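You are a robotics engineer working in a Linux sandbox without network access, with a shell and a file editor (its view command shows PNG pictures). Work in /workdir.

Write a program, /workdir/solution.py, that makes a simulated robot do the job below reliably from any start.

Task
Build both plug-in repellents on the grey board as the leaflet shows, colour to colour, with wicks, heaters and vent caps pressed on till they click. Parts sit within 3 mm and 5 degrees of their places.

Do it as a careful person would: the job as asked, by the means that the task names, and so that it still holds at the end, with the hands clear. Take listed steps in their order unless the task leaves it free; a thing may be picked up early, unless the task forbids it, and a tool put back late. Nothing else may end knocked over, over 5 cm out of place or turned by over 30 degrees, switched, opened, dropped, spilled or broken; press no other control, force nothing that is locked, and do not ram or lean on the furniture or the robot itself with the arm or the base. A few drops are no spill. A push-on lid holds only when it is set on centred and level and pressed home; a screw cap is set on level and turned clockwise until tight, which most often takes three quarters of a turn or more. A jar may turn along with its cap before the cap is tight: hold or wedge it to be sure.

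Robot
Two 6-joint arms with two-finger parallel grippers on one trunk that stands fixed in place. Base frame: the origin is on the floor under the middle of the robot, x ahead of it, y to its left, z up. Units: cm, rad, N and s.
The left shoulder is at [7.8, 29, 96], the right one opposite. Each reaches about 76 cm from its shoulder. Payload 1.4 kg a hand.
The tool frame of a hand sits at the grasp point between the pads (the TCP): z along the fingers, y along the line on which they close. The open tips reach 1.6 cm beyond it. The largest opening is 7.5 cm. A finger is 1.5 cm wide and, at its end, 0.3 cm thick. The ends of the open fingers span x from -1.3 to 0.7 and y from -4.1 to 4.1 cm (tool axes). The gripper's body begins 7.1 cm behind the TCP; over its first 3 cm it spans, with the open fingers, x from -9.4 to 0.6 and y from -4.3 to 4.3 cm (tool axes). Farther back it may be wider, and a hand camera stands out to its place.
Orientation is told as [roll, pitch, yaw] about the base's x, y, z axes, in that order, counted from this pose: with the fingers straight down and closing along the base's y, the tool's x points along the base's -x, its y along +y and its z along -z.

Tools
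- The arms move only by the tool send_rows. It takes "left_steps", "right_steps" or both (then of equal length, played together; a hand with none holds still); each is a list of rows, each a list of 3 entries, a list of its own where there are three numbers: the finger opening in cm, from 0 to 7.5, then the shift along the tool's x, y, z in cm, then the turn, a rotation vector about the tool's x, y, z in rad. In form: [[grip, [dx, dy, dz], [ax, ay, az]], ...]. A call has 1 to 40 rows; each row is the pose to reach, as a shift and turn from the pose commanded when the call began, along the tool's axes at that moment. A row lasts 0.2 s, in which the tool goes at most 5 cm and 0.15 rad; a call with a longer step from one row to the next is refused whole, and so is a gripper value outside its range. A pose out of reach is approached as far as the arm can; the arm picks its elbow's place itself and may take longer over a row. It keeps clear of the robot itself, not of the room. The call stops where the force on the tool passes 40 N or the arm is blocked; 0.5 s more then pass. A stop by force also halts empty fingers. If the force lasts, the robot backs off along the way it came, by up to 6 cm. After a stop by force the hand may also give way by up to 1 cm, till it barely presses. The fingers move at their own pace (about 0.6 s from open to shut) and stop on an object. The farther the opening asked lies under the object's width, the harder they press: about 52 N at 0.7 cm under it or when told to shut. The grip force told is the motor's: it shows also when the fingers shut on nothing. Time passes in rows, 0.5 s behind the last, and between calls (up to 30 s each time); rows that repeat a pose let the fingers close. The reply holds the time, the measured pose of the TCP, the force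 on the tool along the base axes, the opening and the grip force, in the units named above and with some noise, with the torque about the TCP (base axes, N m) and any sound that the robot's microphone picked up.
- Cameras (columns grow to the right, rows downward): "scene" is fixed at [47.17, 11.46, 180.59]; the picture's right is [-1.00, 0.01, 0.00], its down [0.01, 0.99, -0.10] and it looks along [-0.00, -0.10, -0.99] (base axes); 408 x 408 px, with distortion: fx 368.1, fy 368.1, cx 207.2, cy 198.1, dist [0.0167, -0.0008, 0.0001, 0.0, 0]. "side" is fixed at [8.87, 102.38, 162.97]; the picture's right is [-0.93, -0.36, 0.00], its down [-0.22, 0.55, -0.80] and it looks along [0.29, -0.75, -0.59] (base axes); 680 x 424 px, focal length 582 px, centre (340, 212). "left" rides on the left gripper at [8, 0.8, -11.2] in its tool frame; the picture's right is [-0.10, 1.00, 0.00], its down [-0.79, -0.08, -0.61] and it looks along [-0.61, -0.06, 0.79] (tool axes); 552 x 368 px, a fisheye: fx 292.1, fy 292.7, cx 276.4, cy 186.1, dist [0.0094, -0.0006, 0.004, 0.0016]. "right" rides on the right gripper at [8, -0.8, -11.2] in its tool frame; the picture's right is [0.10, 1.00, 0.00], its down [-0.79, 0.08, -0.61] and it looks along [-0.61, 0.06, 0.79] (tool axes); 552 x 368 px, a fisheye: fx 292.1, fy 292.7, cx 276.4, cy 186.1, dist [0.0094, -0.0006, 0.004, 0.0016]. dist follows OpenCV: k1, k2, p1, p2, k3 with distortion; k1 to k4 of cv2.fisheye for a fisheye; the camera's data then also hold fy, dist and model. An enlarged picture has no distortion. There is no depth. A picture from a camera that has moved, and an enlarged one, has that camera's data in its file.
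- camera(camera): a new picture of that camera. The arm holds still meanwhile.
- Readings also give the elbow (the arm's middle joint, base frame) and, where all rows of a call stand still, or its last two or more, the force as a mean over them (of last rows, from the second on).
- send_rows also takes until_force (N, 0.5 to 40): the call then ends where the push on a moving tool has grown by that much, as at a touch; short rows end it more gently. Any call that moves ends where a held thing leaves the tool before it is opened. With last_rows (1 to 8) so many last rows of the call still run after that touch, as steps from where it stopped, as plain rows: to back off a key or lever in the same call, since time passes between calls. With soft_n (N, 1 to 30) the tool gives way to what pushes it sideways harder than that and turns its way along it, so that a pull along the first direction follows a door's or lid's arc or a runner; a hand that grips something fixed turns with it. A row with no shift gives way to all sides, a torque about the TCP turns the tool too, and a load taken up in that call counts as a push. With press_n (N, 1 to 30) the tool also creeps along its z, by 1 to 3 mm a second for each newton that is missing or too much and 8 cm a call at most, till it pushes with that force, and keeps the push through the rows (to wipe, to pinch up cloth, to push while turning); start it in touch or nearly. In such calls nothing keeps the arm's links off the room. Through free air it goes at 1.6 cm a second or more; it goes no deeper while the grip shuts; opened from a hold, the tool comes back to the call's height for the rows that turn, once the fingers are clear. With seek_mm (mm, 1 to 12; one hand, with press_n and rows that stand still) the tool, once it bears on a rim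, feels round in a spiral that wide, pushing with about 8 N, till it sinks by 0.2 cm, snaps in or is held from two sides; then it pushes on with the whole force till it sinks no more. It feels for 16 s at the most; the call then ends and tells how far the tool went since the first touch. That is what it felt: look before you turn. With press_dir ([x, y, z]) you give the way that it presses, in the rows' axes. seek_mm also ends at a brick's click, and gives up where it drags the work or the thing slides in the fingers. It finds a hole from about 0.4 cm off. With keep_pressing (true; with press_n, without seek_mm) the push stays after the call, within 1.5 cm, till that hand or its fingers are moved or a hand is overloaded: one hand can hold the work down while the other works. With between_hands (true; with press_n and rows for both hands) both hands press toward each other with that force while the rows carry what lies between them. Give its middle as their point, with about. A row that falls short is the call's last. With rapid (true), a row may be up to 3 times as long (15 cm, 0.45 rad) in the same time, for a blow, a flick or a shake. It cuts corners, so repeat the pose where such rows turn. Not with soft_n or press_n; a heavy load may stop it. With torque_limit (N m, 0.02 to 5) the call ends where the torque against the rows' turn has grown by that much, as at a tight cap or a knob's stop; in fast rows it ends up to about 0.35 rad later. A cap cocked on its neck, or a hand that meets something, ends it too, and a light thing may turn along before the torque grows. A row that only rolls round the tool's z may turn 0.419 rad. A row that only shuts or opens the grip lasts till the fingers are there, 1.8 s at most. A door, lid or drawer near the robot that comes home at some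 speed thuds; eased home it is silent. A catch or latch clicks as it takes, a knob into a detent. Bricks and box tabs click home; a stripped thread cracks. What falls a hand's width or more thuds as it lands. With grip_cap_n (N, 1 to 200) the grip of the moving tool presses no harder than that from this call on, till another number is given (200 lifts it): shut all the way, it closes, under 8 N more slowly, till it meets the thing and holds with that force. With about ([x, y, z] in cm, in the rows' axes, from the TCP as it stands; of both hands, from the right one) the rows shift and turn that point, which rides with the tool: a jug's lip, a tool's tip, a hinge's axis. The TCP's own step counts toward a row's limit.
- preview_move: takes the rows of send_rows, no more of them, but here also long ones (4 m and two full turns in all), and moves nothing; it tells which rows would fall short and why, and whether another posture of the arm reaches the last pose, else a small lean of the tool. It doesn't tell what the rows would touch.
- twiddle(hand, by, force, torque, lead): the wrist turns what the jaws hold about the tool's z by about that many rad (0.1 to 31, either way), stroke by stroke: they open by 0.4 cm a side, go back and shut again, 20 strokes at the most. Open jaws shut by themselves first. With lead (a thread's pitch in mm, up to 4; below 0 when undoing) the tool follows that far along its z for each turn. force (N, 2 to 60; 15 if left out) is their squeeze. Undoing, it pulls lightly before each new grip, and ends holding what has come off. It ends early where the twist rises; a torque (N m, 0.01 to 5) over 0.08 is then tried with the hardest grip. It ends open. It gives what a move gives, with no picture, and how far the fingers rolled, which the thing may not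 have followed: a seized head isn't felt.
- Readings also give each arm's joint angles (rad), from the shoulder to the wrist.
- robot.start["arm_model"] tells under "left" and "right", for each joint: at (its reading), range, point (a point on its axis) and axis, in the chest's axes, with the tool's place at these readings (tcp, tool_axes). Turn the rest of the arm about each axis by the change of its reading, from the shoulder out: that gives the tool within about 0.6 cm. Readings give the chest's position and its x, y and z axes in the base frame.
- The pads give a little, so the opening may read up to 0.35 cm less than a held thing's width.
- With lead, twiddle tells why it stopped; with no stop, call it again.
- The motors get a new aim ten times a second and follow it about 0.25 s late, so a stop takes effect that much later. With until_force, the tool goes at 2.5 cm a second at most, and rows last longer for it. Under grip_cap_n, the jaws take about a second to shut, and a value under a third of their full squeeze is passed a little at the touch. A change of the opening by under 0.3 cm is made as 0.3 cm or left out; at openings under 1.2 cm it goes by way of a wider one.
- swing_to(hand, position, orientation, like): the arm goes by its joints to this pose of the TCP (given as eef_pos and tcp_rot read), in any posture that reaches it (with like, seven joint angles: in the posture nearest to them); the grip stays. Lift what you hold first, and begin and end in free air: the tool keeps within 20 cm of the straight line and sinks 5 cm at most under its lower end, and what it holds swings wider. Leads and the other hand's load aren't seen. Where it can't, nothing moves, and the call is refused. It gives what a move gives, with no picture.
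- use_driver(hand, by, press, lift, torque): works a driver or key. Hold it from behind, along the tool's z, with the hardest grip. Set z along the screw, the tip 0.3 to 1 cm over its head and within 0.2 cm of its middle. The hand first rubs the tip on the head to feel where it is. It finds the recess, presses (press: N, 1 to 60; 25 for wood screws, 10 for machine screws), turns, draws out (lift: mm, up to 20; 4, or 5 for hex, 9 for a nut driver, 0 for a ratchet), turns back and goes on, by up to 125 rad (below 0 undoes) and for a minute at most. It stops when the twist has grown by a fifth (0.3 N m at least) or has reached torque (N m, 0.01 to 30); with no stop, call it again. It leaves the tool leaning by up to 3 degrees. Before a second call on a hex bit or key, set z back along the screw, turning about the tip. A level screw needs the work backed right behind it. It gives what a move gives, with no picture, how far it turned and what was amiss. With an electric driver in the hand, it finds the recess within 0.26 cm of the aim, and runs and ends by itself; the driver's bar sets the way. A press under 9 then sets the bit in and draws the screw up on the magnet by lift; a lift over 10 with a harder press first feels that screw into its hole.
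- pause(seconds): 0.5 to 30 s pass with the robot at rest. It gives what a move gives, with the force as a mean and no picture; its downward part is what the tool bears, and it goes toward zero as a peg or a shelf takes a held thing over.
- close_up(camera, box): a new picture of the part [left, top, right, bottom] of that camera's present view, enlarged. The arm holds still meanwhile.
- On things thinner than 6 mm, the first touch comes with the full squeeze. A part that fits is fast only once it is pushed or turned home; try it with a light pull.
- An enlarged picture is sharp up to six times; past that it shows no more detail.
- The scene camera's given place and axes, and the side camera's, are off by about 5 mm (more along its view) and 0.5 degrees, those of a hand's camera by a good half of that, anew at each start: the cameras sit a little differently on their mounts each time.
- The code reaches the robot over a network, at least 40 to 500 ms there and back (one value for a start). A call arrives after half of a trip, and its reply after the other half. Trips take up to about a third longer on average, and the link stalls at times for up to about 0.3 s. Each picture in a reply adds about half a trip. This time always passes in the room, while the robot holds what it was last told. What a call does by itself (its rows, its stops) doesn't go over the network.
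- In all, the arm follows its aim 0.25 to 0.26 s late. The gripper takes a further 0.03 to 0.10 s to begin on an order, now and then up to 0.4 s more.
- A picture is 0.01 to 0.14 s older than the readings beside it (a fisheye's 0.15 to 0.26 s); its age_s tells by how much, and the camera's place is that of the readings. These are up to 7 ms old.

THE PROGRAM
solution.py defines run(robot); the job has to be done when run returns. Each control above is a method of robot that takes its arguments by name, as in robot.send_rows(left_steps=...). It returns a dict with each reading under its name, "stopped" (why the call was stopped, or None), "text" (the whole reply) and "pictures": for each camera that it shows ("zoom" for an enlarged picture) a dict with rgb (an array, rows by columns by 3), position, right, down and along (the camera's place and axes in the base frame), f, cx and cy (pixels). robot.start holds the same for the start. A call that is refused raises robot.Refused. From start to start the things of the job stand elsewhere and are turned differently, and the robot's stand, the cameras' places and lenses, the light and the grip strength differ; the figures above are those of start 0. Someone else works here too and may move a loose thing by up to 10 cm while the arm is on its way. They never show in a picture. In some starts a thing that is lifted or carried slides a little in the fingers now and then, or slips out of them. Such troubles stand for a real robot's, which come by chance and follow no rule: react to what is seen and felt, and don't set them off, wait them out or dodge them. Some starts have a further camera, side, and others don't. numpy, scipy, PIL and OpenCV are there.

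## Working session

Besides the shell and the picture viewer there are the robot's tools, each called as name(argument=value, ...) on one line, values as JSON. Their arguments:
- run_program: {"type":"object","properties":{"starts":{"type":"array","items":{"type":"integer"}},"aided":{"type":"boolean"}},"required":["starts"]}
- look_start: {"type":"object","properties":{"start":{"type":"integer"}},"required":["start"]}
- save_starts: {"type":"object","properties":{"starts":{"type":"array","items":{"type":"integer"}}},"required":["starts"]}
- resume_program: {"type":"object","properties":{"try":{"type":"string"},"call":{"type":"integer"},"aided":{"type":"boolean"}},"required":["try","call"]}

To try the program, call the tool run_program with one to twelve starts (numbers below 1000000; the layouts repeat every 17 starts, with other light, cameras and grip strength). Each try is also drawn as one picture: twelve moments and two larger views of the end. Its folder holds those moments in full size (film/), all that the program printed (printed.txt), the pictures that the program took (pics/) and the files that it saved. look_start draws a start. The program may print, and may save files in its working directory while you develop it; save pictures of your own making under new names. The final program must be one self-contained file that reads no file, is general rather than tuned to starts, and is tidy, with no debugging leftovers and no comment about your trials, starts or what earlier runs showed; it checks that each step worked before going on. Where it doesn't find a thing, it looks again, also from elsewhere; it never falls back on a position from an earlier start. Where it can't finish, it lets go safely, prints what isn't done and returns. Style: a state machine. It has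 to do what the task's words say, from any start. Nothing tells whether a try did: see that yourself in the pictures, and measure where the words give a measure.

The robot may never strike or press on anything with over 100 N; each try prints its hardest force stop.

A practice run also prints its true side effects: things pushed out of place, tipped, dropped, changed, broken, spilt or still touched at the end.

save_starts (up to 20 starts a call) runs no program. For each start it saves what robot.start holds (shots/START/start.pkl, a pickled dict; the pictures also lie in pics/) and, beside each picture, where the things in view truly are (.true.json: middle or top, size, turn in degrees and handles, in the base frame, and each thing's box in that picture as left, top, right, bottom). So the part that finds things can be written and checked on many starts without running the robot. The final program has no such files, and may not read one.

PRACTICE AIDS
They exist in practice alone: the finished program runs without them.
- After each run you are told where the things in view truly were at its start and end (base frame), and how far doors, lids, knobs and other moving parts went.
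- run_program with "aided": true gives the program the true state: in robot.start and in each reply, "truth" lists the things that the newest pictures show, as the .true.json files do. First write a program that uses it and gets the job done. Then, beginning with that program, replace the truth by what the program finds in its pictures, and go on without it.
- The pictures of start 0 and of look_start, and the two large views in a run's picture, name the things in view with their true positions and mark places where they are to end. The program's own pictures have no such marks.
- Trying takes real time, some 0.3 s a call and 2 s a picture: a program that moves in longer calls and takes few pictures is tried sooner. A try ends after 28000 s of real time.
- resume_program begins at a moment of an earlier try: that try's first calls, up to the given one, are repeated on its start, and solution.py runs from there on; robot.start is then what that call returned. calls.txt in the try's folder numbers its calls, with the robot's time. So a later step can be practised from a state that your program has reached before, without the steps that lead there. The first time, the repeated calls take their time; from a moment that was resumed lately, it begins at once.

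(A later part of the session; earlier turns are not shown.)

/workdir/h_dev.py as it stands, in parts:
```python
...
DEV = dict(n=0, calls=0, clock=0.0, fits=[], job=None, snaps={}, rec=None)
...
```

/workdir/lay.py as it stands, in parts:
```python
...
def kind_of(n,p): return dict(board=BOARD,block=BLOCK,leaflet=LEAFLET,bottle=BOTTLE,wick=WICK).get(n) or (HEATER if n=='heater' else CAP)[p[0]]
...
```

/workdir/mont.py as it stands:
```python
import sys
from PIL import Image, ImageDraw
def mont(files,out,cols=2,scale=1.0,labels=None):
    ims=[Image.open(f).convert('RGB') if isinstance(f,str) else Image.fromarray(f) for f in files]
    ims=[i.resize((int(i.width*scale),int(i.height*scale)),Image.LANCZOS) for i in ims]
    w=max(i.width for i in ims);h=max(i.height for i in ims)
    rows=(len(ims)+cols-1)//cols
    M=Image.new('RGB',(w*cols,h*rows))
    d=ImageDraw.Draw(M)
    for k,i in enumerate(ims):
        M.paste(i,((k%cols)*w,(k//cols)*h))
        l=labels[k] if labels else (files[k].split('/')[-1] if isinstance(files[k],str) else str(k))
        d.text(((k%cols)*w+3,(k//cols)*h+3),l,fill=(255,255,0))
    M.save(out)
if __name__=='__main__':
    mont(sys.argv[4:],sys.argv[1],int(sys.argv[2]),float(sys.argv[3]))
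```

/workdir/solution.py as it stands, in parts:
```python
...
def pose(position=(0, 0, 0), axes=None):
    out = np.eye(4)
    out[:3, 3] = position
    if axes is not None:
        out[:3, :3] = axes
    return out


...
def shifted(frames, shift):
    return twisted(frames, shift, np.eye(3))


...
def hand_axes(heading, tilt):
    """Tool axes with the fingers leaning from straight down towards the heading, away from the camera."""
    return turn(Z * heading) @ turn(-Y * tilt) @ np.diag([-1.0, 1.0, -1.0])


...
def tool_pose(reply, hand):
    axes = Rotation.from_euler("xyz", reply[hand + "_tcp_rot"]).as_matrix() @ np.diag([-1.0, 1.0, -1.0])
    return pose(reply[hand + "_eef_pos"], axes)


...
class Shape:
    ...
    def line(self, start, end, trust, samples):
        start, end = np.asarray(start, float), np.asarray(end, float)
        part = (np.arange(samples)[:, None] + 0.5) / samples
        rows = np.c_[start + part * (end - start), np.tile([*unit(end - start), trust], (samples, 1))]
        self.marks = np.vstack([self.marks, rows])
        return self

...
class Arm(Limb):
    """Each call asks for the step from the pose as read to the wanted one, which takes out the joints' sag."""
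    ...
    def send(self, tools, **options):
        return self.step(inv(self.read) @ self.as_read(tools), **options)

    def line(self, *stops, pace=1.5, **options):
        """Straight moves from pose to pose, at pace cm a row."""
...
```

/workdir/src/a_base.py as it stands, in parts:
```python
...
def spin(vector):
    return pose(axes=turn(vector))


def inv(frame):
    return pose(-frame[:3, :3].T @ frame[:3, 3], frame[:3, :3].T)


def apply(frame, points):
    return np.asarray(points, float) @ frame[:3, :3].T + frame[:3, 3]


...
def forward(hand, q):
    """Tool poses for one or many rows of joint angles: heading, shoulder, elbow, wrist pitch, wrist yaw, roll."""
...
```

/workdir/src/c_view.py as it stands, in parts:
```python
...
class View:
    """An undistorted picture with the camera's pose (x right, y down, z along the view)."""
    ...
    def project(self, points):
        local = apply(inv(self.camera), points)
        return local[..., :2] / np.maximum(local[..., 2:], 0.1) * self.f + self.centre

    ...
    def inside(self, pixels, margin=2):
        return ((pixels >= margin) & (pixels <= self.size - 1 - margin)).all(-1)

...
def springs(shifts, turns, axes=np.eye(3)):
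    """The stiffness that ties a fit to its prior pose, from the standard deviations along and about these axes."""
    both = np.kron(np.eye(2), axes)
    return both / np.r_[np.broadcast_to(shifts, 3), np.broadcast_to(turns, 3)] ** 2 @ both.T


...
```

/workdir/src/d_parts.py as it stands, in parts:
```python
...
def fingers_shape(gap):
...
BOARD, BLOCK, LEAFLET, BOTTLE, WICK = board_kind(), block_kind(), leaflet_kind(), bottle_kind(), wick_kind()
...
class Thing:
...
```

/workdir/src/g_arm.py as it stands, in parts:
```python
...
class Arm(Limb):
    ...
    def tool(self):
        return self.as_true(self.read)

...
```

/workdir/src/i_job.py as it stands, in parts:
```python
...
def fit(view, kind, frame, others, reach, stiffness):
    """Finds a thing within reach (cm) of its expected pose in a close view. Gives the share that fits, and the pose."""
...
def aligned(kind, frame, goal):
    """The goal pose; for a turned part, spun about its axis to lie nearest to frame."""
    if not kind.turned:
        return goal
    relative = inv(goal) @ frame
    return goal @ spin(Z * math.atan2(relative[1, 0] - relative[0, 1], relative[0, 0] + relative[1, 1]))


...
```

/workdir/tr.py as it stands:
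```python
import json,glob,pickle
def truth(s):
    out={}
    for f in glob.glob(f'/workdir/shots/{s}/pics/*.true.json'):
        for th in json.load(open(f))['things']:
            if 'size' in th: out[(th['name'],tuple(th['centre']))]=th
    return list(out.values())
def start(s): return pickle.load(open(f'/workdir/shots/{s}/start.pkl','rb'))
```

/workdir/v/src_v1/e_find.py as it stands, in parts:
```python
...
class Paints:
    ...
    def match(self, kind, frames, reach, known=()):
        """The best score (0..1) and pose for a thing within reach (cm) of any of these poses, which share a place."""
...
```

```bash
cd /workdir && cat > k2.py <<'EOF'
from dv import *
import re
def rows(f):
    out=[]
    for l in open(f):
        m=re.match(r'\[(\d+) ([\d.]+)\] (\w) n(\d+) g(\S+) \[(.*?)\] \[(.*?)\] (\{.*?\}) -> \[(.*?)\] q\[(.*?)\] F\[(.*?)\]',l)
        v=lambda s: np.array([float(x) for x in s.split()])
        q=v(m[10]); 
        out.append(dict(call=int(m[1]),t=float(m[2]),h=m[3],n=int(m[4]),step=v(m[6]),rot=v(m[7]),opt=m[8],p=v(m[9]),q=q,stop='stopped' in l))
    return out
for f in sys.argv[1:]:
    R=rows(f); 
    for a,b in zip(R,R[1:]):
        if a['h']!=b['h'] or b['stop'] or 'press' in b['opt'] or 'press' in a['opt'] or b['n']>1 and np.linalg.norm(b['step'])>0.01 and b['n']!=99: continue
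        q=a['q']; hand='left' if a['h']=='l' else 'right'; s=-1 if hand=='left' else 1
        qq=np.array([s*q[0],q[1],q[3],q[4],-s*(q[5]-np.pi/2),s*q[6]])
        T=forward(hand,qq)
        ask=T[:3,:3]@b['step']; got=b['p']-a['p']
        print(b['call'],'gapcalls',b['call']-a['call'],'prev n',a['n'],'ask',ask.round(2),'got',got.round(2),'diff',(got-ask).round(2), 'chk',np.linalg.norm(T[:3,3]-a['p']).round(1))
EOF
python3 k2.py runs/017_start4/log.txt | head -90
```

```text
20 gapcalls 1 prev n 3 ask [0. 0. 0.] got [ 0.   -0.05 -0.02] diff [ 0.   -0.05 -0.02] chk 1.0
26 gapcalls 1 prev n 5 ask [-0.15 -0.08  0.36] got [-0.26 -0.22 -0.07] diff [-0.11 -0.14 -0.43] chk 10.6
27 gapcalls 1 prev n 1 ask [0.14 0.06 0.24] got [ 0.13 -0.14  0.3 ] diff [-0.01 -0.2   0.06] chk 10.3
31 gapcalls 1 prev n 5 ask [0. 0. 0.] got [ 0.    0.03 -0.09] diff [ 0.    0.03 -0.09] chk 9.9
42 gapcalls 1 prev n 2 ask [0. 0. 0.] got [ 0.05 -0.1   0.02] diff [ 0.05 -0.1   0.02] chk 5.7
48 gapcalls 1 prev n 5 ask [-0.09 -0.14 -0.21] got [-0.21 -0.24 -0.41] diff [-0.12 -0.1  -0.2 ] chk 5.9
49 gapcalls 1 prev n 1 ask [0.15 0.02 0.21] got [0.19 0.12 0.19] diff [ 0.04  0.1  -0.02] chk 6.0
53 gapcalls 1 prev n 5 ask [ 0.2  -0.14  0.87] got [0.07 0.1  0.5 ] diff [-0.13  0.24 -0.37] chk 5.5
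56 gapcalls 3 prev n 1 ask [-0.    0.06  0.49] got [-0.04  0.23  0.5 ] diff [-0.04  0.17  0.01] chk 6.0
59 gapcalls 3 prev n 1 ask [-0.14  0.1  -0.01] got [-0.01  0.22  0.26] diff [0.13 0.12 0.27] chk 5.8
60 gapcalls 1 prev n 1 ask [-0.16 -0.05 -0.3 ] got [-0.09 -0.24 -0.26] diff [ 0.07 -0.19  0.04] chk 5.7
64 gapcalls 1 prev n 5 ask [0. 0. 0.] got [ 0.06  0.   -0.1 ] diff [ 0.06  0.   -0.1 ] chk 5.9
75 gapcalls 1 prev n 3 ask [ 0.21 -0.04  0.02] got [ 0.04 -0.02  0.03] diff [-0.17  0.02  0.01] chk 19.9
76 gapcalls 1 prev n 1 ask [0. 0. 0.] got [0.12 0.07 0.06] diff [0.12 0.07 0.06] chk 19.9
82 gapcalls 1 prev n 4 ask [0.13 0.1  0.02] got [ 0.   -0.03 -0.19] diff [-0.13 -0.13 -0.21] chk 4.0
83 gapcalls 1 prev n 1 ask [0.14 0.11 0.21] got [0.2  0.12 0.21] diff [ 0.06  0.01 -0.  ] chk 4.0
86 gapcalls 3 prev n 1 ask [-0.09 -0.05  0.1 ] got [0.   0.13 0.36] diff [0.09 0.18 0.26] chk 4.0
87 gapcalls 1 prev n 1 ask [-0.1  -0.16 -0.28] got [-0.07 -0.15 -0.33] diff [ 0.03  0.01 -0.05] chk 3.9
90 gapcalls 3 prev n 1 ask [0.16 0.13 0.1 ] got [0.24 0.1  0.1 ] diff [ 0.08 -0.03 -0.  ] chk 4.0
94 gapcalls 1 prev n 10 ask [0. 0. 0.] got [-0.05  0.08 -0.01] diff [-0.05  0.08 -0.01] chk 3.8
99 gapcalls 3 prev n 7 ask [-0.42 -0.49 -0.66] got [-0.45 -0.48 -0.87] diff [-0.03  0.01 -0.21] chk 4.1
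101 gapcalls 1 prev n 2 ask [0. 0. 0.] got [0.05 0.04 0.12] diff [0.05 0.04 0.12] chk 4.0
102 gapcalls 1 prev n 1 ask [0. 0. 0.] got [ 0.2  -0.04  0.11] diff [ 0.2  -0.04  0.11] chk 4.0
115 gapcalls 3 prev n 10 ask [-0.19  0.26 -0.92] got [-0.07 -0.27 -1.09] diff [ 0.12 -0.53 -0.17] chk 10.0
117 gapcalls 1 prev n 2 ask [-0.35  0.1  -0.16] got [-0.4   0.08 -0.63] diff [-0.05 -0.02 -0.47] chk 10.6
118 gapcalls 1 prev n 1 ask [0. 0. 0.] got [ 0.06 -0.03  0.13] diff [ 0.06 -0.03  0.13] chk 10.2
119 gapcalls 1 prev n 1 ask [0. 0. 0.] got [ 0.12 -0.02  0.36] diff [ 0.12 -0.02  0.36] chk 10.2
132 gapcalls 3 prev n 14 ask [ 0.25 -0.82 -1.03] got [ 0.01 -0.14 -1.12] diff [-0.24  0.68 -0.09] chk 11.0
134 gapcalls 1 prev n 2 ask [ 0.05 -0.1  -0.07] got [ 0.02 -0.1  -0.29] diff [-0.03 -0.   -0.22] chk 11.6
135 gapcalls 1 prev n 1 ask [0. 0. 0.] got [ 0.02  0.08 -0.11] diff [ 0.02  0.08 -0.11] chk 11.5
136 gapcalls 1 prev n 1 ask [0. 0. 0.] got [-0.16 -0.08 -0.23] diff [-0.16 -0.08 -0.23] chk 11.5
137 gapcalls 1 prev n 13 ask [ 0.22 -0.12 -0.22] got [ 0.13  0.09 -0.2 ] diff [-0.09  0.21  0.02] chk 11.5
150 gapcalls 1 prev n 3 ask [0. 0. 0.] got [-0.02  0.01 -0.04] diff [-0.02  0.01 -0.04] chk 14.2
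156 gapcalls 1 prev n 2 ask [-0.01  0.16  0.23] got [-0.24 -0.11 -0.08] diff [-0.23 -0.27 -0.31] chk 30.7
159 gapcalls 3 prev n 1 ask [0.11 0.   0.1 ] got [-0.06 -0.09 -0.06] diff [-0.17 -0.09 -0.16] chk 30.9
163 gapcalls 1 prev n 10 ask [0. 0. 0.] got [-0.01  0.02 -0.1 ] diff [-0.01  0.02 -0.1 ] chk 30.8
168 gapcalls 3 prev n 20 ask [ 0.67  0.28 -0.55] got [ 0.66  0.38 -0.95] diff [-0.01  0.1  -0.4 ] chk 1.3
169 gapcalls 1 prev n 1 ask [ 0.06 -0.06 -1.33] got [ 0.18 -0.09 -1.3 ] diff [ 0.12 -0.03  0.03] chk 1.4
170 gapcalls 1 prev n 1 ask [-0.18 -0.07 -0.04] got [-0.12 -0.25  0.13] diff [ 0.06 -0.18  0.17] chk 1.4
171 gapcalls 1 prev n 1 ask [0. 0. 0.] got [-0.05  0.05 -0.05] diff [-0.05  0.05 -0.05] chk 1.2
172 gapcalls 1 prev n 1 ask [0. 0. 0.] got [-0.07 -0.17 -0.09] diff [-0.07 -0.17 -0.09] chk 1.2
185 gapcalls 3 prev n 14 ask [-0.4  -0.19 -0.74] got [-0.45  0.29 -1.07] diff [-0.05  0.48 -0.33] chk 8.1
186 gapcalls 1 prev n 1 ask [-0.11 -0.7  -1.24] got [ 0.26 -0.14 -1.29] diff [ 0.37  0.56 -0.05] chk 8.1
187 gapcalls 1 prev n 1 ask [-0.09 -0.03 -0.1 ] got [-0.1   0.05 -0.21] diff [-0.01  0.08 -0.11] chk 8.1
188 gapcalls 1 prev n 1 ask [0. 0. 0.] got [ 0.17 -0.11  0.27] diff [ 0.17 -0.11  0.27] chk 8.0
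189 gapcalls 1 prev n 1 ask [0. 0. 0.] got [-0.04  0.1  -0.27] diff [-0.04  0.1  -0.27] chk 8.3
203 gapcalls 1 prev n 3 ask [0. 0. 0.] got [ 0.09  0.11 -0.02] diff [ 0.09  0.11 -0.02] chk 4.1
209 gapcalls 1 prev n 3 ask [-0.04 -0.21 -0.  ] got [-0.05 -0.15 -0.19] diff [-0.01  0.06 -0.19] chk 8.7
210 gapcalls 1 prev n 1 ask [ 0.08 -0.02  0.1 ] got [ 0.25 -0.2   0.19] diff [ 0.17 -0.18  0.09] chk 8.5
213 gapcalls 3 prev n 1 ask [-0.18  0.13 -0.1 ] got [-0.38  0.09 -0.51] diff [-0.2  -0.04 -0.41] chk 8.2
214 gapcalls 1 prev n 1 ask [0.3  0.18 0.35] got [0.34 0.   0.49] diff [ 0.04 -0.18  0.14] chk 8.2
217 gapcalls 3 prev n 1 ask [-0.19 -0.01 -0.04] got [-0.4   0.07 -0.06] diff [-0.21  0.08 -0.02] chk 8.5
218 gapcalls 1 prev n 1 ask [ 0.23 -0.14  0.06] got [ 0.36 -0.09  0.39] diff [0.13 0.05 0.33] chk 8.3
222 gapcalls 1 prev n 8 ask [0. 0. 0.] got [ 0.03 -0.07 -0.09] diff [ 0.03 -0.07 -0.09] chk 8.3
227 gapcalls 3 prev n 4 ask [-0.28 -0.31 -1.21] got [-0.07  0.03 -1.21] diff [ 0.21  0.34 -0.  ] chk 6.2
229 gapcalls 1 prev n 2 ask [0.3  0.04 0.45] got [ 0.26 -0.11  0.53] diff [-0.04 -0.15  0.08] chk 6.3
230 gapcalls 1 prev n 1 ask [0. 0. 0.] got [ 0.17 -0.09  0.43] diff [ 0.17 -0.09  0.43] chk 6.3
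247 gapcalls 1 prev n 3 ask [0. 0. 0.] got [ 0.1   0.1  -0.05] diff [ 0.1   0.1  -0.05] chk 2.3
253 gapcalls 1 prev n 3 ask [-0.01  0.06  0.11] got [-0.05  0.19 -0.11] diff [-0.04  0.13 -0.22] chk 6.9
254 gapcalls 1 prev n 1 ask [ 0.09 -0.14  0.14] got [ 0.13 -0.02  0.2 ] diff [0.04 0.12 0.06] chk 6.7
258 gapcalls 1 prev n 7 ask [0. 0. 0.] got [ 0.15  0.1  -0.01] diff [ 0.15  0.1  -0.01] chk 6.9
264 gapcalls 1 prev n 2 ask [ 0.51 -0.13 -1.37] got [ 0.54  0.1  -1.01] diff [0.03 0.23 0.36] chk 2.9
265 gapcalls 1 prev n 1 ask [-0.1  -0.03 -0.41] got [-0.1   0.02 -0.57] diff [ 0.    0.05 -0.16] chk 3.3
266 gapcalls 1 prev n 1 ask [0. 0. 0.] got [0.14 0.03 0.08] diff [0.14 0.03 0.08] chk 2.8
280 gapcalls 1 prev n 3 ask [0. 0. 0.] got [ 0.   -0.12 -0.07] diff [ 0.   -0.12 -0.07] chk 0.2
286 gapcalls 1 prev n 3 ask [0.2  0.04 0.07] got [0.3  0.03 0.22] diff [ 0.1  -0.01  0.15] chk 0.7
287 gapcalls 1 prev n 1 ask [-0.1   0.01 -0.16] got [-0.13 -0.06 -0.25] diff [-0.03 -0.07 -0.09] chk 0.2
290 gapcalls 3 prev n 1 ask [0.03 0.17 0.14] got [0.17 0.28 0.28] diff [0.14 0.11 0.14] chk 0.2
291 gapcalls 1 prev n 1 ask [-0.13 -0.14 -0.14] got [-0.27 -0.18 -0.37] diff [-0.14 -0.04 -0.23] chk 0.6
294 gapcalls 3 prev n 1 ask [0.08 0.19 0.28] got [0.14 0.2  0.25] diff [ 0.06  0.01 -0.03] chk 0.6
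295 gapcalls 1 prev n 1 ask [-0.09 -0.01  0.02] got [-0.08 -0.01  0.01] diff [ 0.01 -0.   -0.01] chk 0.5
299 gapcalls 1 prev n 4 ask [0. 0. 0.] got [ 0.01  0.09 -0.08] diff [ 0.01  0.09 -0.08] chk 0.5
304 gapcalls 3 prev n 4 ask [ 0.12  0.   -1.19] got [ 0.09 -0.01 -1.11] diff [-0.03 -0.01  0.08] chk 0.7
306 gapcalls 1 prev n 2 ask [0.04 0.1  0.11] got [0.12 0.24 0.26] diff [0.08 0.14 0.15] chk 1.0
307 gapcalls 1 prev n 1 ask [0. 0. 0.] got [-0.05 -0.11 -0.14] diff [-0.05 -0.11 -0.14] chk 0.8
321 gapcalls 1 prev n 3 ask [0. 0. 0.] got [ 0.04  0.11 -0.1 ] diff [ 0.04  0.11 -0.1 ] chk 0.5
327 gapcalls 1 prev n 3 ask [ 0.11 -0.35 -0.02] got [ 0.31 -0.43  0.11] diff [ 0.2  -0.08  0.13] chk 0.8
328 gapcalls 1 prev n 1 ask [-0.2   0.08 -0.12] got [-0.37  0.23 -0.41] diff [-0.17  0.15 -0.29] chk 0.5
331 gapcalls 3 prev n 1 ask [ 0.24 -0.12  0.35] got [ 0.22 -0.15  0.29] diff [-0.02 -0.03 -0.06] chk 1.1
332 gapcalls 1 prev n 1 ask [0.02 0.03 0.11] got [ 0.25 -0.06  0.44] diff [ 0.23 -0.09  0.33] chk 1.2
335 gapcalls 3 prev n 1 ask [-0.25  0.15 -0.44] got [-0.34  0.12 -0.42] diff [-0.09 -0.03  0.02] chk 1.1
339 gapcalls 1 prev n 4 ask [0.05 0.03 0.55] got [ 0.21 -0.08  0.49] diff [ 0.16 -0.11 -0.06] chk 0.7
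342 gapcalls 3 prev n 1 ask [-0.12  0.08 -0.01] got [-0.08  0.2  -0.09] diff [ 0.04  0.12 -0.08] chk 0.7
343 gapcalls 1 prev n 1 ask [-0.05 -0.13  0.12] got [-0.2  -0.14  0.02] diff [-0.15 -0.01 -0.1 ] chk 1.1
346 gapcalls 3 prev n 1 ask [ 0.16 -0.01  0.1 ] got [0.18 0.   0.33] diff [0.02 0.01 0.23] chk 0.7
347 gapcalls 1 prev n 1 ask [-0.02 -0.02 -0.1 ] got [0.   0.   0.02] diff [0.02 0.02 0.12] chk 0.5
357 gapcalls 3 prev n 5 ask [ 0.1  -0.12 -1.22] got [-0.2   0.01 -1.29] diff [-0.3   0.13 -0.07] chk 1.3
359 gapcalls 1 prev n 2 ask [0.11 0.02 0.2 ] got [ 0.34 -0.11  0.51] diff [ 0.23 -0.13  0.31] chk 1.0
360 gapcalls 1 prev n 1 ask [0. 0. 0.] got [-0.01 -0.01 -0.1 ] diff [-0.01 -0.01 -0.1 ] chk 1.6
```

```bash
cd /workdir && cat > x5.py <<'EOF'
def run(robot):
    arm = Arm(robot, 'right')
    def series(tag, base, n=7):
        out = [(arm.reply['clock'], arm.read[:3, 3] - base)]
        for _ in range(n):
            r = robot.preview_move(right_steps=[[7.5, [0, 0, 0], [0, 0, 0]]]) if DEV.get('pv', True) else robot.pause(seconds=0.5)
            if 'right_eef_pos' not in r:
                DEV['pv'] = False; print('no readings in preview', list(r)); continue
            arm.reply = r; arm.read = tool_pose(r, 'right')
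            out.append((r['clock'], arm.read[:3, 3] - base))
        print(tag)
        for t, p in out: print('   ', round(t - out[0][0], 2), p)
    goal = pose((52, -5, 97), hand_axes(0.5, 0.3))
    arm.line(goal, pace=3)
    series('long', goal[:3, 3])
    for d, n in (((0, 0, -1.3), 1), ((0.2, 0, 0), 1), ((0, 0.2, 0), 1), ((0, 0, 0.2), 1), ((-0.2, -0.2, 0), 1), ((0.2, 0.2, 0), 3), ((0, 0, -1.3), 4), ((-0.3, 0.3, 0), 3)):
        base = arm.read[:3, 3].copy(); T = arm.read
        arm.send([shifted(T, np.array(d) * (k + 1) / n) for k in range(n)])
        series(f'step {d} {n}', base + d, 5)
EOF
(cat src/*.py h_dev.py x5.py) > solution.py; python3 -m py_compile solution.py
```

```text
(no output)
```

run_program(starts=[4,6])

```text
start 4: the program ran to its end; ended at 65 s after 56 calls; force stops 0; side effects: none; picture: runs/018_start4/film.png
truly, at the start (base frame, cm): repellent board middle [54.0, 2.3, 77.2], turned -78.0 degrees; refill bottle middle [61.3, 33.7, 76.7], turned -62.0 degrees; refill bottle middle [59.8, -15.0, 76.7], turned 81.0 degrees; wick plug middle [39.8, 41.6, 75.1], turned 111.0 degrees; orange heater middle [47.4, 21.0, 79.7], turned -115.0 degrees; orange vent cap middle [51.2, 33.8, 74.8], turned 88.0 degrees; wick plug middle [38.6, 5.9, 75.1], turned -32.0 degrees; blue heater middle [49.4, -15.9, 79.7], turned -75.0 degrees; blue vent cap middle [37.7, -6.9, 74.8], turned 124.0 degrees; parts block middle [46.3, -16.7, 76.3], turned -75.0 degrees; parts block middle [44.5, 22.4, 76.3], turned -115.0 degrees
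truly, at the end (base frame, cm): repellent board middle [54.0, 2.3, 77.2], turned -78.0 degrees; refill bottle middle [61.3, 33.7, 76.7], turned -62.0 degrees; refill bottle middle [59.8, -15.0, 76.7], turned 81.0 degrees; wick plug middle [39.8, 41.6, 75.1], turned 111.0 degrees; orange heater middle [47.4, 21.0, 79.7], turned -115.0 degrees; orange vent cap middle [51.2, 33.8, 74.8], turned 88.0 degrees; wick plug middle [38.6, 5.9, 75.1], turned -32.0 degrees; blue heater middle [49.4, -15.9, 79.7], turned -75.0 degrees; blue vent cap middle [37.7, -6.9, 74.8], turned 124.0 degrees; parts block middle [46.3, -16.7, 76.3], turned -75.0 degrees; leaflet middle [74.8, 5.2, 87.3], turned -90.0 degrees; parts block middle [44.5, 22.4, 76.3], turned -115.0 degrees
no readings in preview ['stopped', 'text', 'every row is in reach', 'pictures']
long
    0.0 [-4.19 -0.59 -0.02]
    1.4 [-4.07 -0.51  0.08]
    2.5 [-4.07 -0.51  0.08]
    3.7 [-4.07 -0.52  0.09]
    4.9 [-4.08 -0.52  0.09]
    6.1 [-4.08 -0.52  0.1 ]
    7.2 [-4.08 -0.52  0.1 ]
step (0, 0, -1.3) 1
    0.0 [0.42 0.3  0.35]
    1.2 [0.27 0.18 0.38]
    2.4 [0.27 0.19 0.38]
    3.5 [0.27 0.19 0.38]
    4.7 [0.27 0.19 0.38]
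    5.9 [0.28 0.19 0.38]
step (0.2, 0, 0) 1
    0.0 [-0.12 -0.02 -0.11]
    1.2 [-0.12 -0.01 -0.09]
    2.4 [-0.12 -0.01 -0.09]
    3.6 [-0.11 -0.01 -0.09]
    4.7 [-0.11 -0.01 -0.09]
    5.9 [-0.11 -0.01 -0.1 ]
step (0, 0.2, 0) 1
    0.0 [ 0.04 -0.07  0.02]
    1.2 [ 0.05 -0.07  0.02]
    2.3 [ 0.05 -0.07  0.02]
    3.5 [ 0.05 -0.07  0.02]
    4.7 [ 0.05 -0.07  0.02]
    5.9 [ 0.05 -0.07  0.01]
step (0, 0, 0.2) 1
    0.0 [ 0.02 -0.01 -0.03]
    1.2 [ 0.01 -0.01 -0.05]
    2.4 [ 0.01 -0.01 -0.06]
    3.5 [ 0.01 -0.01 -0.06]
    4.7 [ 0.01 -0.01 -0.06]
    5.9 [ 0.01 -0.01 -0.06]
step (-0.2, -0.2, 0) 1
    0.0 [-0.04 -0.11 -0.32]
    1.1 [ 0.03 -0.09 -0.21]
    2.3 [ 0.04 -0.09 -0.19]
    3.5 [ 0.04 -0.09 -0.18]
    4.6 [ 0.05 -0.09 -0.17]
    5.8 [ 0.05 -0.1  -0.16]
step (0.2, 0.2, 0) 3
    0.0 [-0.07 -0.01  0.25]
    1.2 [-0.07 -0.01  0.25]
    2.3 [-0.07 -0.01  0.25]
    3.5 [-0.07 -0.01  0.24]
    4.7 [-0.07 -0.01  0.24]
    5.9 [-0.07 -0.01  0.24]
step (0, 0, -1.3) 4
    0.0 [-0.1  -0.05 -0.15]
    1.2 [-0.1  -0.05 -0.16]
    2.4 [-0.1  -0.05 -0.15]
    3.6 [-0.1  -0.05 -0.15]
    4.7 [-0.11 -0.05 -0.15]
    5.9 [-0.11 -0.05 -0.14]
step (-0.3, 0.3, 0) 3
    0.0 [ 0.03 -0.06 -0.06]
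    1.1 [ 0.02 -0.06 -0.06]
    2.3 [ 0.02 -0.06 -0.06]
    3.5 [ 0.02 -0.06 -0.05]
    4.7 [ 0.01 -0.06 -0.05]
    5.8 [ 0.01 -0.06 -0.05]

start 6: the program ran to its end; ended at 64 s after 56 calls; force stops 0; side effects: none; picture: runs/018_start6/film.png
truly, at the start (base frame, cm): repellent board middle [54.0, 16.8, 77.2], turned -76.0 degrees; refill bottle middle [51.0, 46.0, 76.7], turned -59.0 degrees; refill bottle middle [53.9, -14.1, 76.7], turned -79.0 degrees; wick plug middle [40.8, 7.9, 75.1], turned 1.0 degrees; orange heater middle [53.0, 37.1, 79.7], turned -97.0 degrees; orange vent cap middle [37.7, 27.0, 74.8], turned -173.0 degrees; wick plug middle [64.6, -27.4, 75.1], turned -174.0 degrees; blue heater middle [56.1, -3.5, 79.7], turned -92.0 degrees; blue vent cap middle [41.3, -14.0, 74.8], turned -37.0 degrees; parts block middle [52.9, -3.4, 76.3], turned -92.0 degrees; parts block middle [49.8, 37.5, 76.3], turned -97.0 degrees
truly, at the end (base frame, cm): repellent board middle [54.0, 16.8, 77.2], turned -76.0 degrees; refill bottle middle [51.0, 46.0, 76.7], turned -59.0 degrees; refill bottle middle [53.9, -14.1, 76.7], turned -79.0 degrees; wick plug middle [40.8, 7.9, 75.1], turned 1.0 degrees; orange heater middle [53.0, 37.1, 79.7], turned -97.0 degrees; orange vent cap middle [37.7, 27.0, 74.8], turned -173.0 degrees; wick plug middle [64.6, -27.4, 75.1], turned -174.0 degrees; blue heater middle [56.1, -3.5, 79.7], turned -92.0 degrees; blue vent cap middle [41.3, -14.0, 74.8], turned -37.0 degrees; parts block middle [52.9, -3.4, 76.3], turned -92.0 degrees; parts block middle [49.8, 37.5, 76.3], turned -97.0 degrees; leaflet middle [74.3, 14.6, 87.3], turned -90.0 degrees; pink gift box lid flap middle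 [49.3, -45.2, 74.1], turned to 0.0 degrees (shut 90.0, open 0.0)
truly, parts that move: pink gift box lid flap turns from 90 (shut) to 0 (open) degrees: 0 at the start, 0 to 0 on the way, 0 at the end
no readings in preview ['stopped', 'text', 'every row is in reach', 'pictures']
long
    0.0 [-3.56 -0.98  0.03]
    1.3 [-3.64 -1.06 -0.13]
    2.4 [-3.64 -1.06 -0.13]
    3.6 [-3.64 -1.07 -0.12]
    4.7 [-3.64 -1.07 -0.12]
    5.9 [-3.64 -1.07 -0.12]
    7.1 [-3.64 -1.07 -0.11]
step (0, 0, -1.3) 1
    0.0 [ 0.05 -0.01 -0.23]
    1.2 [ 0.07 -0.02 -0.19]
    2.3 [ 0.08 -0.02 -0.17]
    3.5 [ 0.08 -0.02 -0.16]
    4.6 [ 0.09 -0.02 -0.15]
    5.8 [ 0.11 -0.02 -0.11]
step (0.2, 0, 0) 1
    0.0 [ 0.04 -0.04  0.28]
    1.2 [ 0.06 -0.04  0.32]
    2.3 [ 0.06 -0.04  0.32]
    3.5 [ 0.07 -0.04  0.32]
    4.7 [ 0.07 -0.04  0.32]
    5.8 [ 0.07 -0.04  0.32]
step (0, 0.2, 0) 1
    0.0 [ 0.09 -0.04  0.12]
    1.1 [ 0.09 -0.04  0.12]
    2.2 [ 0.09 -0.04  0.12]
    3.4 [ 0.09 -0.04  0.12]
    4.5 [ 0.09 -0.04  0.12]
    5.7 [ 0.1  -0.04  0.12]
step (0, 0, 0.2) 1
    0.0 [-0.04  0.   -0.09]
    1.1 [-0.03  0.   -0.09]
    2.3 [-0.03  0.   -0.09]
    3.4 [-0.03  0.   -0.09]
    4.6 [-0.03  0.   -0.1 ]
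    5.7 [-0.03  0.   -0.1 ]
step (-0.2, -0.2, 0) 1
    0.0 [-0.02 -0.01 -0.16]
    1.2 [-0.03 -0.02 -0.16]
    2.3 [-0.03 -0.02 -0.15]
    3.6 [-0.03 -0.02 -0.15]
    4.7 [-0.03 -0.02 -0.15]
    5.9 [-0.03 -0.02 -0.14]
step (0.2, 0.2, 0) 3
    0.0 [0.06 0.09 0.2 ]
    1.1 [0.07 0.09 0.21]
    2.3 [0.07 0.09 0.21]
    3.4 [0.07 0.1  0.2 ]
    4.6 [0.07 0.1  0.2 ]
    5.7 [0.07 0.1  0.2 ]
step (0, 0, -1.3) 4
    0.0 [-0.06 -0.13 -0.26]
    1.1 [-0.07 -0.14 -0.27]
    2.3 [-0.07 -0.14 -0.26]
    3.4 [-0.07 -0.14 -0.26]
    4.6 [-0.07 -0.14 -0.26]
    5.8 [-0.07 -0.14 -0.25]
step (-0.3, 0.3, 0) 3
    0.0 [ 0.13  0.05 -0.01]
    1.2 [0.14 0.06 0.  ]
    2.3 [0.14 0.06 0.01]
    3.4 [0.14 0.07 0.02]
    4.6 [0.14 0.07 0.03]
    5.8 [0.14 0.07 0.03]
```

```bash
cd /workdir && cat > k3.py <<'EOF'
from lay import *
def load(folder):
    return pickle.load(open(f'runs/{folder}/fits.pkl','rb'))
def view_of(r):
    im=cv2.imdecode(r['jpg'],1)
    v=View(dict(rgb=im,right=X,down=Y,along=Z,position=Z,f=r['f'],cx=r['centre'][0]+.5,cy=r['centre'][1]+.5),r['camera']); return v
def things_of(r): return [Thing(kind_of(n,p),P) for n,p,P in r['things']]
if __name__=='__main__':
  F=load('017_start4')
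  for n in (24,27,30,33,50):
    r=F[n-1]; v=view_of(r); T=things_of(r); part=T[r['part']]; tool=r['tool']
    others=[(fingers_shape(round(r['gap'],2)),tool)]+[t.body for t in T if t is not part and np.linalg.norm(t.middle-tool[:3,3])<32]
    K=springs((0.4, 0.04, 0.4), (0.02, 0.12, 0.03), tool[:3, :3])
    print(n,r['tag'],'start pitch',np.degrees(math.asin((inv(tool)@part.pose)[0,2])).round(1))
    for p0 in (-.2,-.1,0,.1,.2):
        fr=tool@spin(Y*p0)@inv(tool)@part.pose; out=[]
        for k in range(4):
            s,fr=fit(v,WICK,fr,others,1.2,K); out.append((round(s,2),round(np.degrees(math.asin((inv(tool)@fr)[0,2])),1)))
        print('   ',p0,out,apply(inv(tool)@fr,(0,0,4.65)))
EOF
python3 k3.py; python3 mont.py /tmp/m.png 3 0.8 runs/017_start4/fit079_023_board.jpg runs/017_start4/fit080_024_wick.jpg runs/017_start4/fit092_033_wick.jpg runs/017_start4/pics/047_zoom.png runs/017_start4/fit206_067_board.jpg runs/017_start4/fit288_092_board.jpg
```

```text
24 wick start pitch -56.3
    -0.2 [(0.86, np.float64(-45.1)), (0.87, np.float64(-45.1)), (0.87, np.float64(-45.1)), (0.87, np.float64(-45.1))] [0.178 0.005 1.024]
    -0.1 [(0.86, np.float64(-45.1)), (0.87, np.float64(-45.0)), (0.87, np.float64(-45.1)), (0.87, np.float64(-45.1))] [0.178 0.005 1.025]
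    0 [(0.64, np.float64(-51.2)), (0.86, np.float64(-45.2)), (0.87, np.float64(-45.1)), (0.87, np.float64(-45.1))] [0.179 0.005 1.024]
    0.1 [(0.69, np.float64(-53.3)), (0.86, np.float64(-45.2)), (0.87, np.float64(-45.1)), (0.87, np.float64(-45.0))] [0.179 0.005 1.023]
    0.2 [(0.5, np.float64(-64.2)), (0.56, np.float64(-60.0)), (0.64, np.float64(-51.4)), (0.86, np.float64(-45.2))] [0.171 0.009 1.036]
27 wick start pitch -51.2
    -0.2 [(0.78, np.float64(-44.9)), (0.79, np.float64(-44.8)), (0.78, np.float64(-44.9)), (0.78, np.float64(-44.9))] [0.189 0.005 1.007]
    -0.1 [(0.78, np.float64(-44.9)), (0.78, np.float64(-44.9)), (0.78, np.float64(-44.9)), (0.78, np.float64(-44.8))] [0.189 0.005 1.006]
    0 [(0.66, np.float64(-47.9)), (0.78, np.float64(-44.9)), (0.78, np.float64(-44.9)), (0.78, np.float64(-44.9))] [0.189 0.005 1.007]
    0.1 [(0.63, np.float64(-52.0)), (0.77, np.float64(-45.1)), (0.78, np.float64(-44.9)), (0.78, np.float64(-44.9))] [0.19  0.005 1.005]
    0.2 [(0.64, np.float64(-53.2)), (0.63, np.float64(-49.9)), (0.78, np.float64(-44.9)), (0.78, np.float64(-44.9))] [0.19  0.005 1.006]
30 wick start pitch -47.9
    -0.2 [(0.79, np.float64(-44.6)), (0.8, np.float64(-44.7)), (0.79, np.float64(-44.7)), (0.8, np.float64(-44.7))] [0.19  0.008 1.01 ]
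    -0.1 [(0.79, np.float64(-44.7)), (0.8, np.float64(-44.7)), (0.8, np.float64(-44.7)), (0.79, np.float64(-44.7))] [0.19  0.008 1.01 ]
    0 [(0.79, np.float64(-44.8)), (0.8, np.float64(-44.7)), (0.79, np.float64(-44.7)), (0.8, np.float64(-44.7))] [0.189 0.008 1.011]
    0.1 [(0.76, np.float64(-45.0)), (0.8, np.float64(-44.7)), (0.8, np.float64(-44.7)), (0.8, np.float64(-44.7))] [0.189 0.009 1.011]
    0.2 [(0.62, np.float64(-52.1)), (0.76, np.float64(-45.5)), (0.79, np.float64(-44.7)), (0.79, np.float64(-44.7))] [0.189 0.009 1.011]
33 wick start pitch -44.8
    -0.2 [(0.75, np.float64(-44.5)), (0.76, np.float64(-44.7)), (0.76, np.float64(-44.7)), (0.76, np.float64(-44.7))] [0.199 0.007 1.003]
    -0.1 [(0.76, np.float64(-44.6)), (0.76, np.float64(-44.7)), (0.77, np.float64(-44.7)), (0.76, np.float64(-44.7))] [0.199 0.007 1.002]
    0 [(0.73, np.float64(-44.8)), (0.76, np.float64(-44.7)), (0.76, np.float64(-44.7)), (0.76, np.float64(-44.7))] [0.198 0.007 1.004]
    0.1 [(0.75, np.float64(-44.9)), (0.77, np.float64(-44.7)), (0.76, np.float64(-44.7)), (0.74, np.float64(-44.7))] [0.198 0.007 1.003]
    0.2 [(0.63, np.float64(-53.5)), (0.64, np.float64(-50.8)), (0.65, np.float64(-46.9)), (0.74, np.float64(-45.3))] [0.166 0.01  1.041]
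50 wick start pitch 63.8
    -0.2 [(0.76, np.float64(64.5)), (0.76, np.float64(64.4)), (0.75, np.float64(64.4)), (0.76, np.float64(64.4))] [-0.052 -0.004  1.14 ]
    -0.1 [(0.75, np.float64(64.4)), (0.74, np.float64(64.4)), (0.75, np.float64(64.4)), (0.75, np.float64(64.4))] [-0.052 -0.004  1.139]
    0 [(0.75, np.float64(64.4)), (0.76, np.float64(64.4)), (0.76, np.float64(64.4)), (0.75, np.float64(64.4))] [-0.052 -0.004  1.14 ]
    0.1 [(0.76, np.float64(64.4)), (0.75, np.float64(64.4)), (0.74, np.float64(64.4)), (0.75, np.float64(64.4))] [-0.052 -0.004  1.139]
    0.2 [(0.75, np.float64(64.3)), (0.76, np.float64(64.4)), (0.76, np.float64(64.4)), (0.75, np.float64(64.4))] [-0.052 -0.004  1.14 ]
```

View /tmp/m.png

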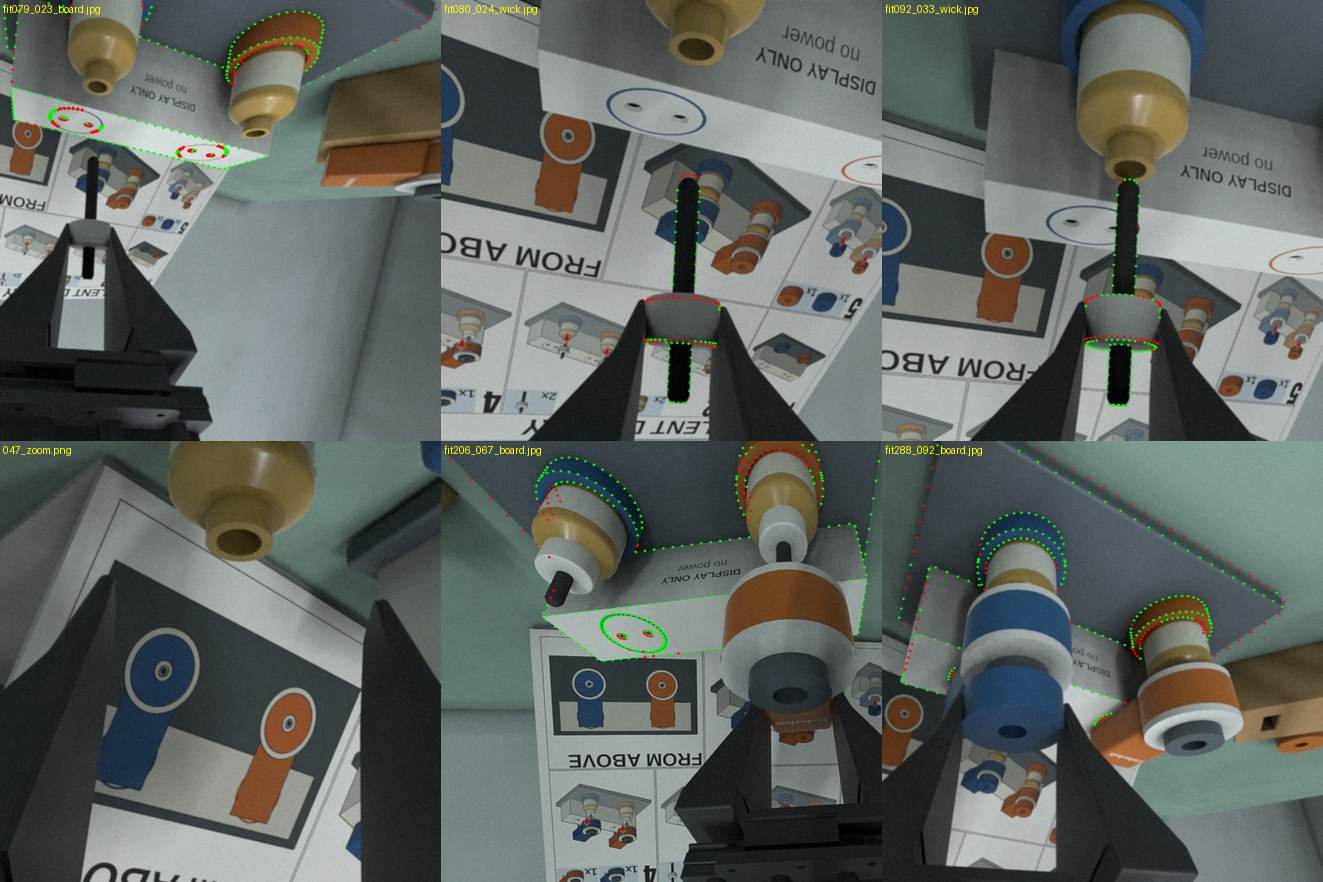

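```bash
cd /workdir && cat > k4.py <<'EOF'
from k3 import *
for folder in ('017_start4','017_start6'):
  F=load(folder)
  for a,b in zip(F,F[1:]):
    if a['tag']=='board' and b['tag']!='board':
        T=things_of(b); part=T[b['part']]; tool=b['tool']
        others=[(fingers_shape(round(b['gap'],2)),tool)]+[t.body for t in T if t is not part and np.linalg.norm(t.middle-tool[:3,3])<32]
        held=np.linalg.norm(part.middle-tool[:3,3])<4 and b['gap']<4.4 and abs(b['gap']-{'bottle':3.4,'wick':2.2,'heater':3.5,'cap':4.1}[b['tag']])<0.25
        K=springs((0.4, 0.04, 0.4), (0.02, 0.12, 0.03), tool[:3, :3]) if held else springs((0.2, 0.2, 0.6), 0.06)
        res=[]
        for r in (a,b):
            v=view_of(r); v.camera=b['camera']; fr=part.pose
            for k in range(3): s,fr=fit(v,part.kind,fr,others,1.2,K)
            res.append((s,fr))
        fa=aligned(part.kind,res[0][1],res[1][1])
        d=apply(res[0][1],part.kind.cloud)-apply(aligned(part.kind,res[0][1],res[1][1]),part.kind.cloud)
        print(b['n'],b['tag'],'held' if held else 'seat',round(a['f']),round(b['f']),round(res[0][0],2),round(res[1][0],2),np.abs(d).max(0).round(2), view_of(a).inside(view_of(a).project(part.points)).mean().round(2))
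EOF
python3 k4.py
```

```text
3 bottle held 365 975 0.62 0.58 [0.02 0.   0.01] 1.0
5 bottle held 271 1000 0.65 0.58 [0.07 0.02 0.06] 1.0
7 bottle seat 304 971 0.76 0.71 [0.04 0.01 0.02] 1.0
10 bottle held 357 989 0.53 0.45 [0.19 0.09 0.17] 1.0
12 bottle held 274 984 0.62 0.5 [0.06 0.03 0.04] 1.0
14 bottle held 270 984 0.61 0.58 [0.14 0.06 0.1 ] 1.0
16 bottle held 277 984 0.56 0.47 [0.17 0.14 0.17] 1.0
18 bottle held 279 984 0.6 0.49 [0.11 0.05 0.1 ] 1.0
20 bottle seat 303 956 0.68 0.64 [0.03 0.01 0.04] 1.0
24 wick held 308 564 0.79 0.87 [0.15 0.09 0.02] 1.0
27 wick held 330 570 0.72 0.78 [0.26 0.14 0.05] 1.0
30 wick held 340 570 0.78 0.79 [0.05 0.04 0.01] 1.0
33 wick held 346 567 0.78 0.76 [0.07 0.03 0.01] 1.0
36 wick seat 432 1004 0.8 0.82 [0.13 0.18 0.21] 1.0
38 wick seat 473 1049 0.84 0.82 [0.06 0.06 0.1 ] 1.0
40 wick seat 350 867 0.89 0.86 [0.05 0.06 0.03] 1.0
42 wick seat 341 872 0.88 0.87 [0.03 0.01 0.02] 1.0
44 wick seat 473 854 0.78 0.77 [0.01 0.07 0.06] 1.0
46 wick seat 482 847 0.79 0.8 [0.01 0.03 0.05] 1.0
50 wick held 404 1117 0.85 0.76 [0.05 0.04 0.09] 1.0
53 wick held 385 1238 0.76 0.7 [0.09 0.09 0.19] 1.0
56 wick held 383 1260 0.72 0.68 [0.08 0.08 0.17] 1.0
59 wick seat 506 1233 0.87 0.84 [0.04 0.02 0.06] 1.0
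61 wick seat 508 1198 0.86 0.84 [0.04 0.02 0.05] 1.0
63 wick seat 322 1190 0.85 0.86 [0.   0.02 0.  ] 1.0
65 wick seat 304 1160 0.87 0.86 [0.04 0.05 0.05] 1.0
68 heater held 331 521 0.76 0.77 [0.01 0.   0.01] 1.0
70 heater held 296 517 0.77 0.76 [0.02 0.02 0.01] 1.0
72 heater held 292 520 0.79 0.76 [0.02 0.02 0.01] 1.0
74 heater held 298 521 0.77 0.76 [0.02 0.02 0.01] 1.0
76 heater seat 386 634 0.95 0.92 [0.02 0.07 0.03] 1.0
78 heater seat 384 620 0.95 0.94 [0.01 0.01 0.01] 1.0
82 heater held 278 515 0.8 0.78 [0.02 0.04 0.02] 1.0
84 heater held 248 519 0.8 0.78 [0.03 0.02 0.03] 1.0
86 heater seat 350 633 0.89 0.85 [0.   0.   0.01] 1.0
88 heater seat 379 610 0.89 0.91 [0.09 0.06 0.19] 1.0
91 cap held 452 1445 0.62 0.58 [0.04 0.04 0.03] 1.0
93 cap held 423 1448 0.67 0.64 [0.02 0.02 0.02] 1.0
95 cap held 424 1448 0.66 0.63 [0.02 0.02 0.02] 1.0
97 cap held 423 1448 0.69 0.66 [0.02 0.02 0.02] 1.0
99 cap seat 475 1391 0.88 0.77 [0.02 0.03 0.03] 1.0
101 cap seat 470 1410 0.88 0.78 [0.03 0.04 0.04] 1.0
104 cap held 519 1562 0.69 0.71 [0.01 0.02 0.02] 1.0
106 cap held 492 1558 0.72 0.73 [0.01 0.01 0.01] 1.0
108 cap held 489 1558 0.76 0.74 [0.   0.01 0.01] 1.0
110 cap held 489 1558 0.77 0.76 [0.01 0.   0.  ] 1.0
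112 cap held 487 1558 0.75 0.73 [0.01 0.   0.  ] 1.0
114 cap held 489 1558 0.74 0.75 [0.01 0.   0.  ] 1.0
116 cap held 491 1558 0.76 0.74 [0.01 0.   0.  ] 1.0
118 cap seat 566 1428 0.8 0.78 [0.13 0.07 0.26] 1.0
120 cap seat 566 1452 0.85 0.8 [0.02 0.   0.  ] 1.0
4 bottle held 388 954 0.59 0.57 [0.03 0.02 0.03] 1.0
6 bottle held 284 983 0.61 0.62 [0.08 0.03 0.08] 1.0
8 bottle seat 314 959 0.74 0.7 [0.05 0.02 0.06] 1.0
11 bottle held 351 961 0.8 0.61 [0.1  0.02 0.03] 1.0
13 bottle held 294 968 0.63 0.6 [0.03 0.02 0.01] 1.0
15 bottle held 301 975 0.76 0.62 [0.02 0.02 0.02] 1.0
17 bottle seat 322 977 0.66 0.49 [0.03 0.01 0.01] 1.0
24 wick held 304 581 0.78 0.84 [0.02 0.02 0.  ] 1.0
27 wick held 325 581 0.79 0.82 [0.04 0.04 0.02] 1.0
30 wick seat 326 1038 0.88 0.87 [0.02 0.01 0.07] 1.0
32 wick seat 314 1021 0.89 0.87 [0.06 0.02 0.07] 1.0
36 wick held 423 1274 0.78 0.74 [0.02 0.04 0.08] 1.0
39 wick held 394 1278 0.8 0.77 [0.02 0.05 0.12] 1.0
42 wick held 389 1278 0.8 0.8 [0.03 0.05 0.13] 1.0
45 wick seat 497 1171 0.88 0.87 [0.   0.01 0.01] 1.0
47 wick seat 535 1152 0.9 0.87 [0.06 0.01 0.04] 1.0
49 wick seat 341 1155 0.88 0.85 [0.02 0.03 0.03] 1.0
51 wick seat 323 1174 0.89 0.87 [0.01 0.02 0.05] 1.0
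54 heater held 369 489 0.8 0.82 [0.01 0.02 0.01] 1.0
56 heater held 341 502 0.82 0.82 [0.06 0.13 0.01] 1.0
58 heater seat 520 746 0.92 0.91 [0.03 0.03 0.03] 1.0
60 heater seat 563 732 0.93 0.91 [0.01 0.01 0.01] 1.0
63 heater seat 318 715 0.82 0.78 [0.04 0.04 0.01] 1.0
65 heater seat 274 706 0.83 0.81 [0.06 0.04 0.01] 1.0
67 heater seat 276 710 0.84 0.83 [0.06 0.04 0.  ] 1.0
69 heater seat 276 710 0.82 0.84 [0.04 0.01 0.  ] 1.0
71 heater seat 299 697 0.89 0.86 [0.03 0.01 0.02] 1.0
73 heater seat 295 690 0.89 0.86 [0.02 0.   0.02] 1.0
76 cap held 493 1310 0.78 0.72 [0.02 0.   0.02] 1.0
78 cap held 452 1312 0.73 0.65 [0.02 0.   0.02] 1.0
80 cap held 457 1313 0.76 0.68 [0.03 0.   0.03] 1.0
82 cap held 452 1313 0.72 0.68 [0.03 0.   0.03] 1.0
84 cap held 457 1313 0.77 0.7 [0.03 0.   0.04] 1.0
86 cap held 457 1313 0.76 0.71 [0.03 0.   0.03] 1.0
88 cap seat 534 1410 0.78 0.73 [0.02 0.12 0.02] 1.0
90 cap seat 527 1394 0.82 0.78 [0.02 0.   0.05] 1.0
93 cap held 354 1376 0.75 0.67 [0.01 0.01 0.  ] 1.0
95 cap held 332 1387 0.74 0.69 [0.03 0.01 0.02] 1.0
97 cap held 330 1399 0.7 0.63 [0.03 0.01 0.02] 1.0
99 cap held 332 1387 0.76 0.7 [0.04 0.   0.02] 1.0
101 cap held 337 1399 0.73 0.67 [0.02 0.02 0.01] 1.0
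103 cap seat 459 1216 0.85 0.8 [0.08 0.04 0.12] 1.0
105 cap seat 456 1236 0.85 0.8 [0.02 0.01 0.03] 1.0
```

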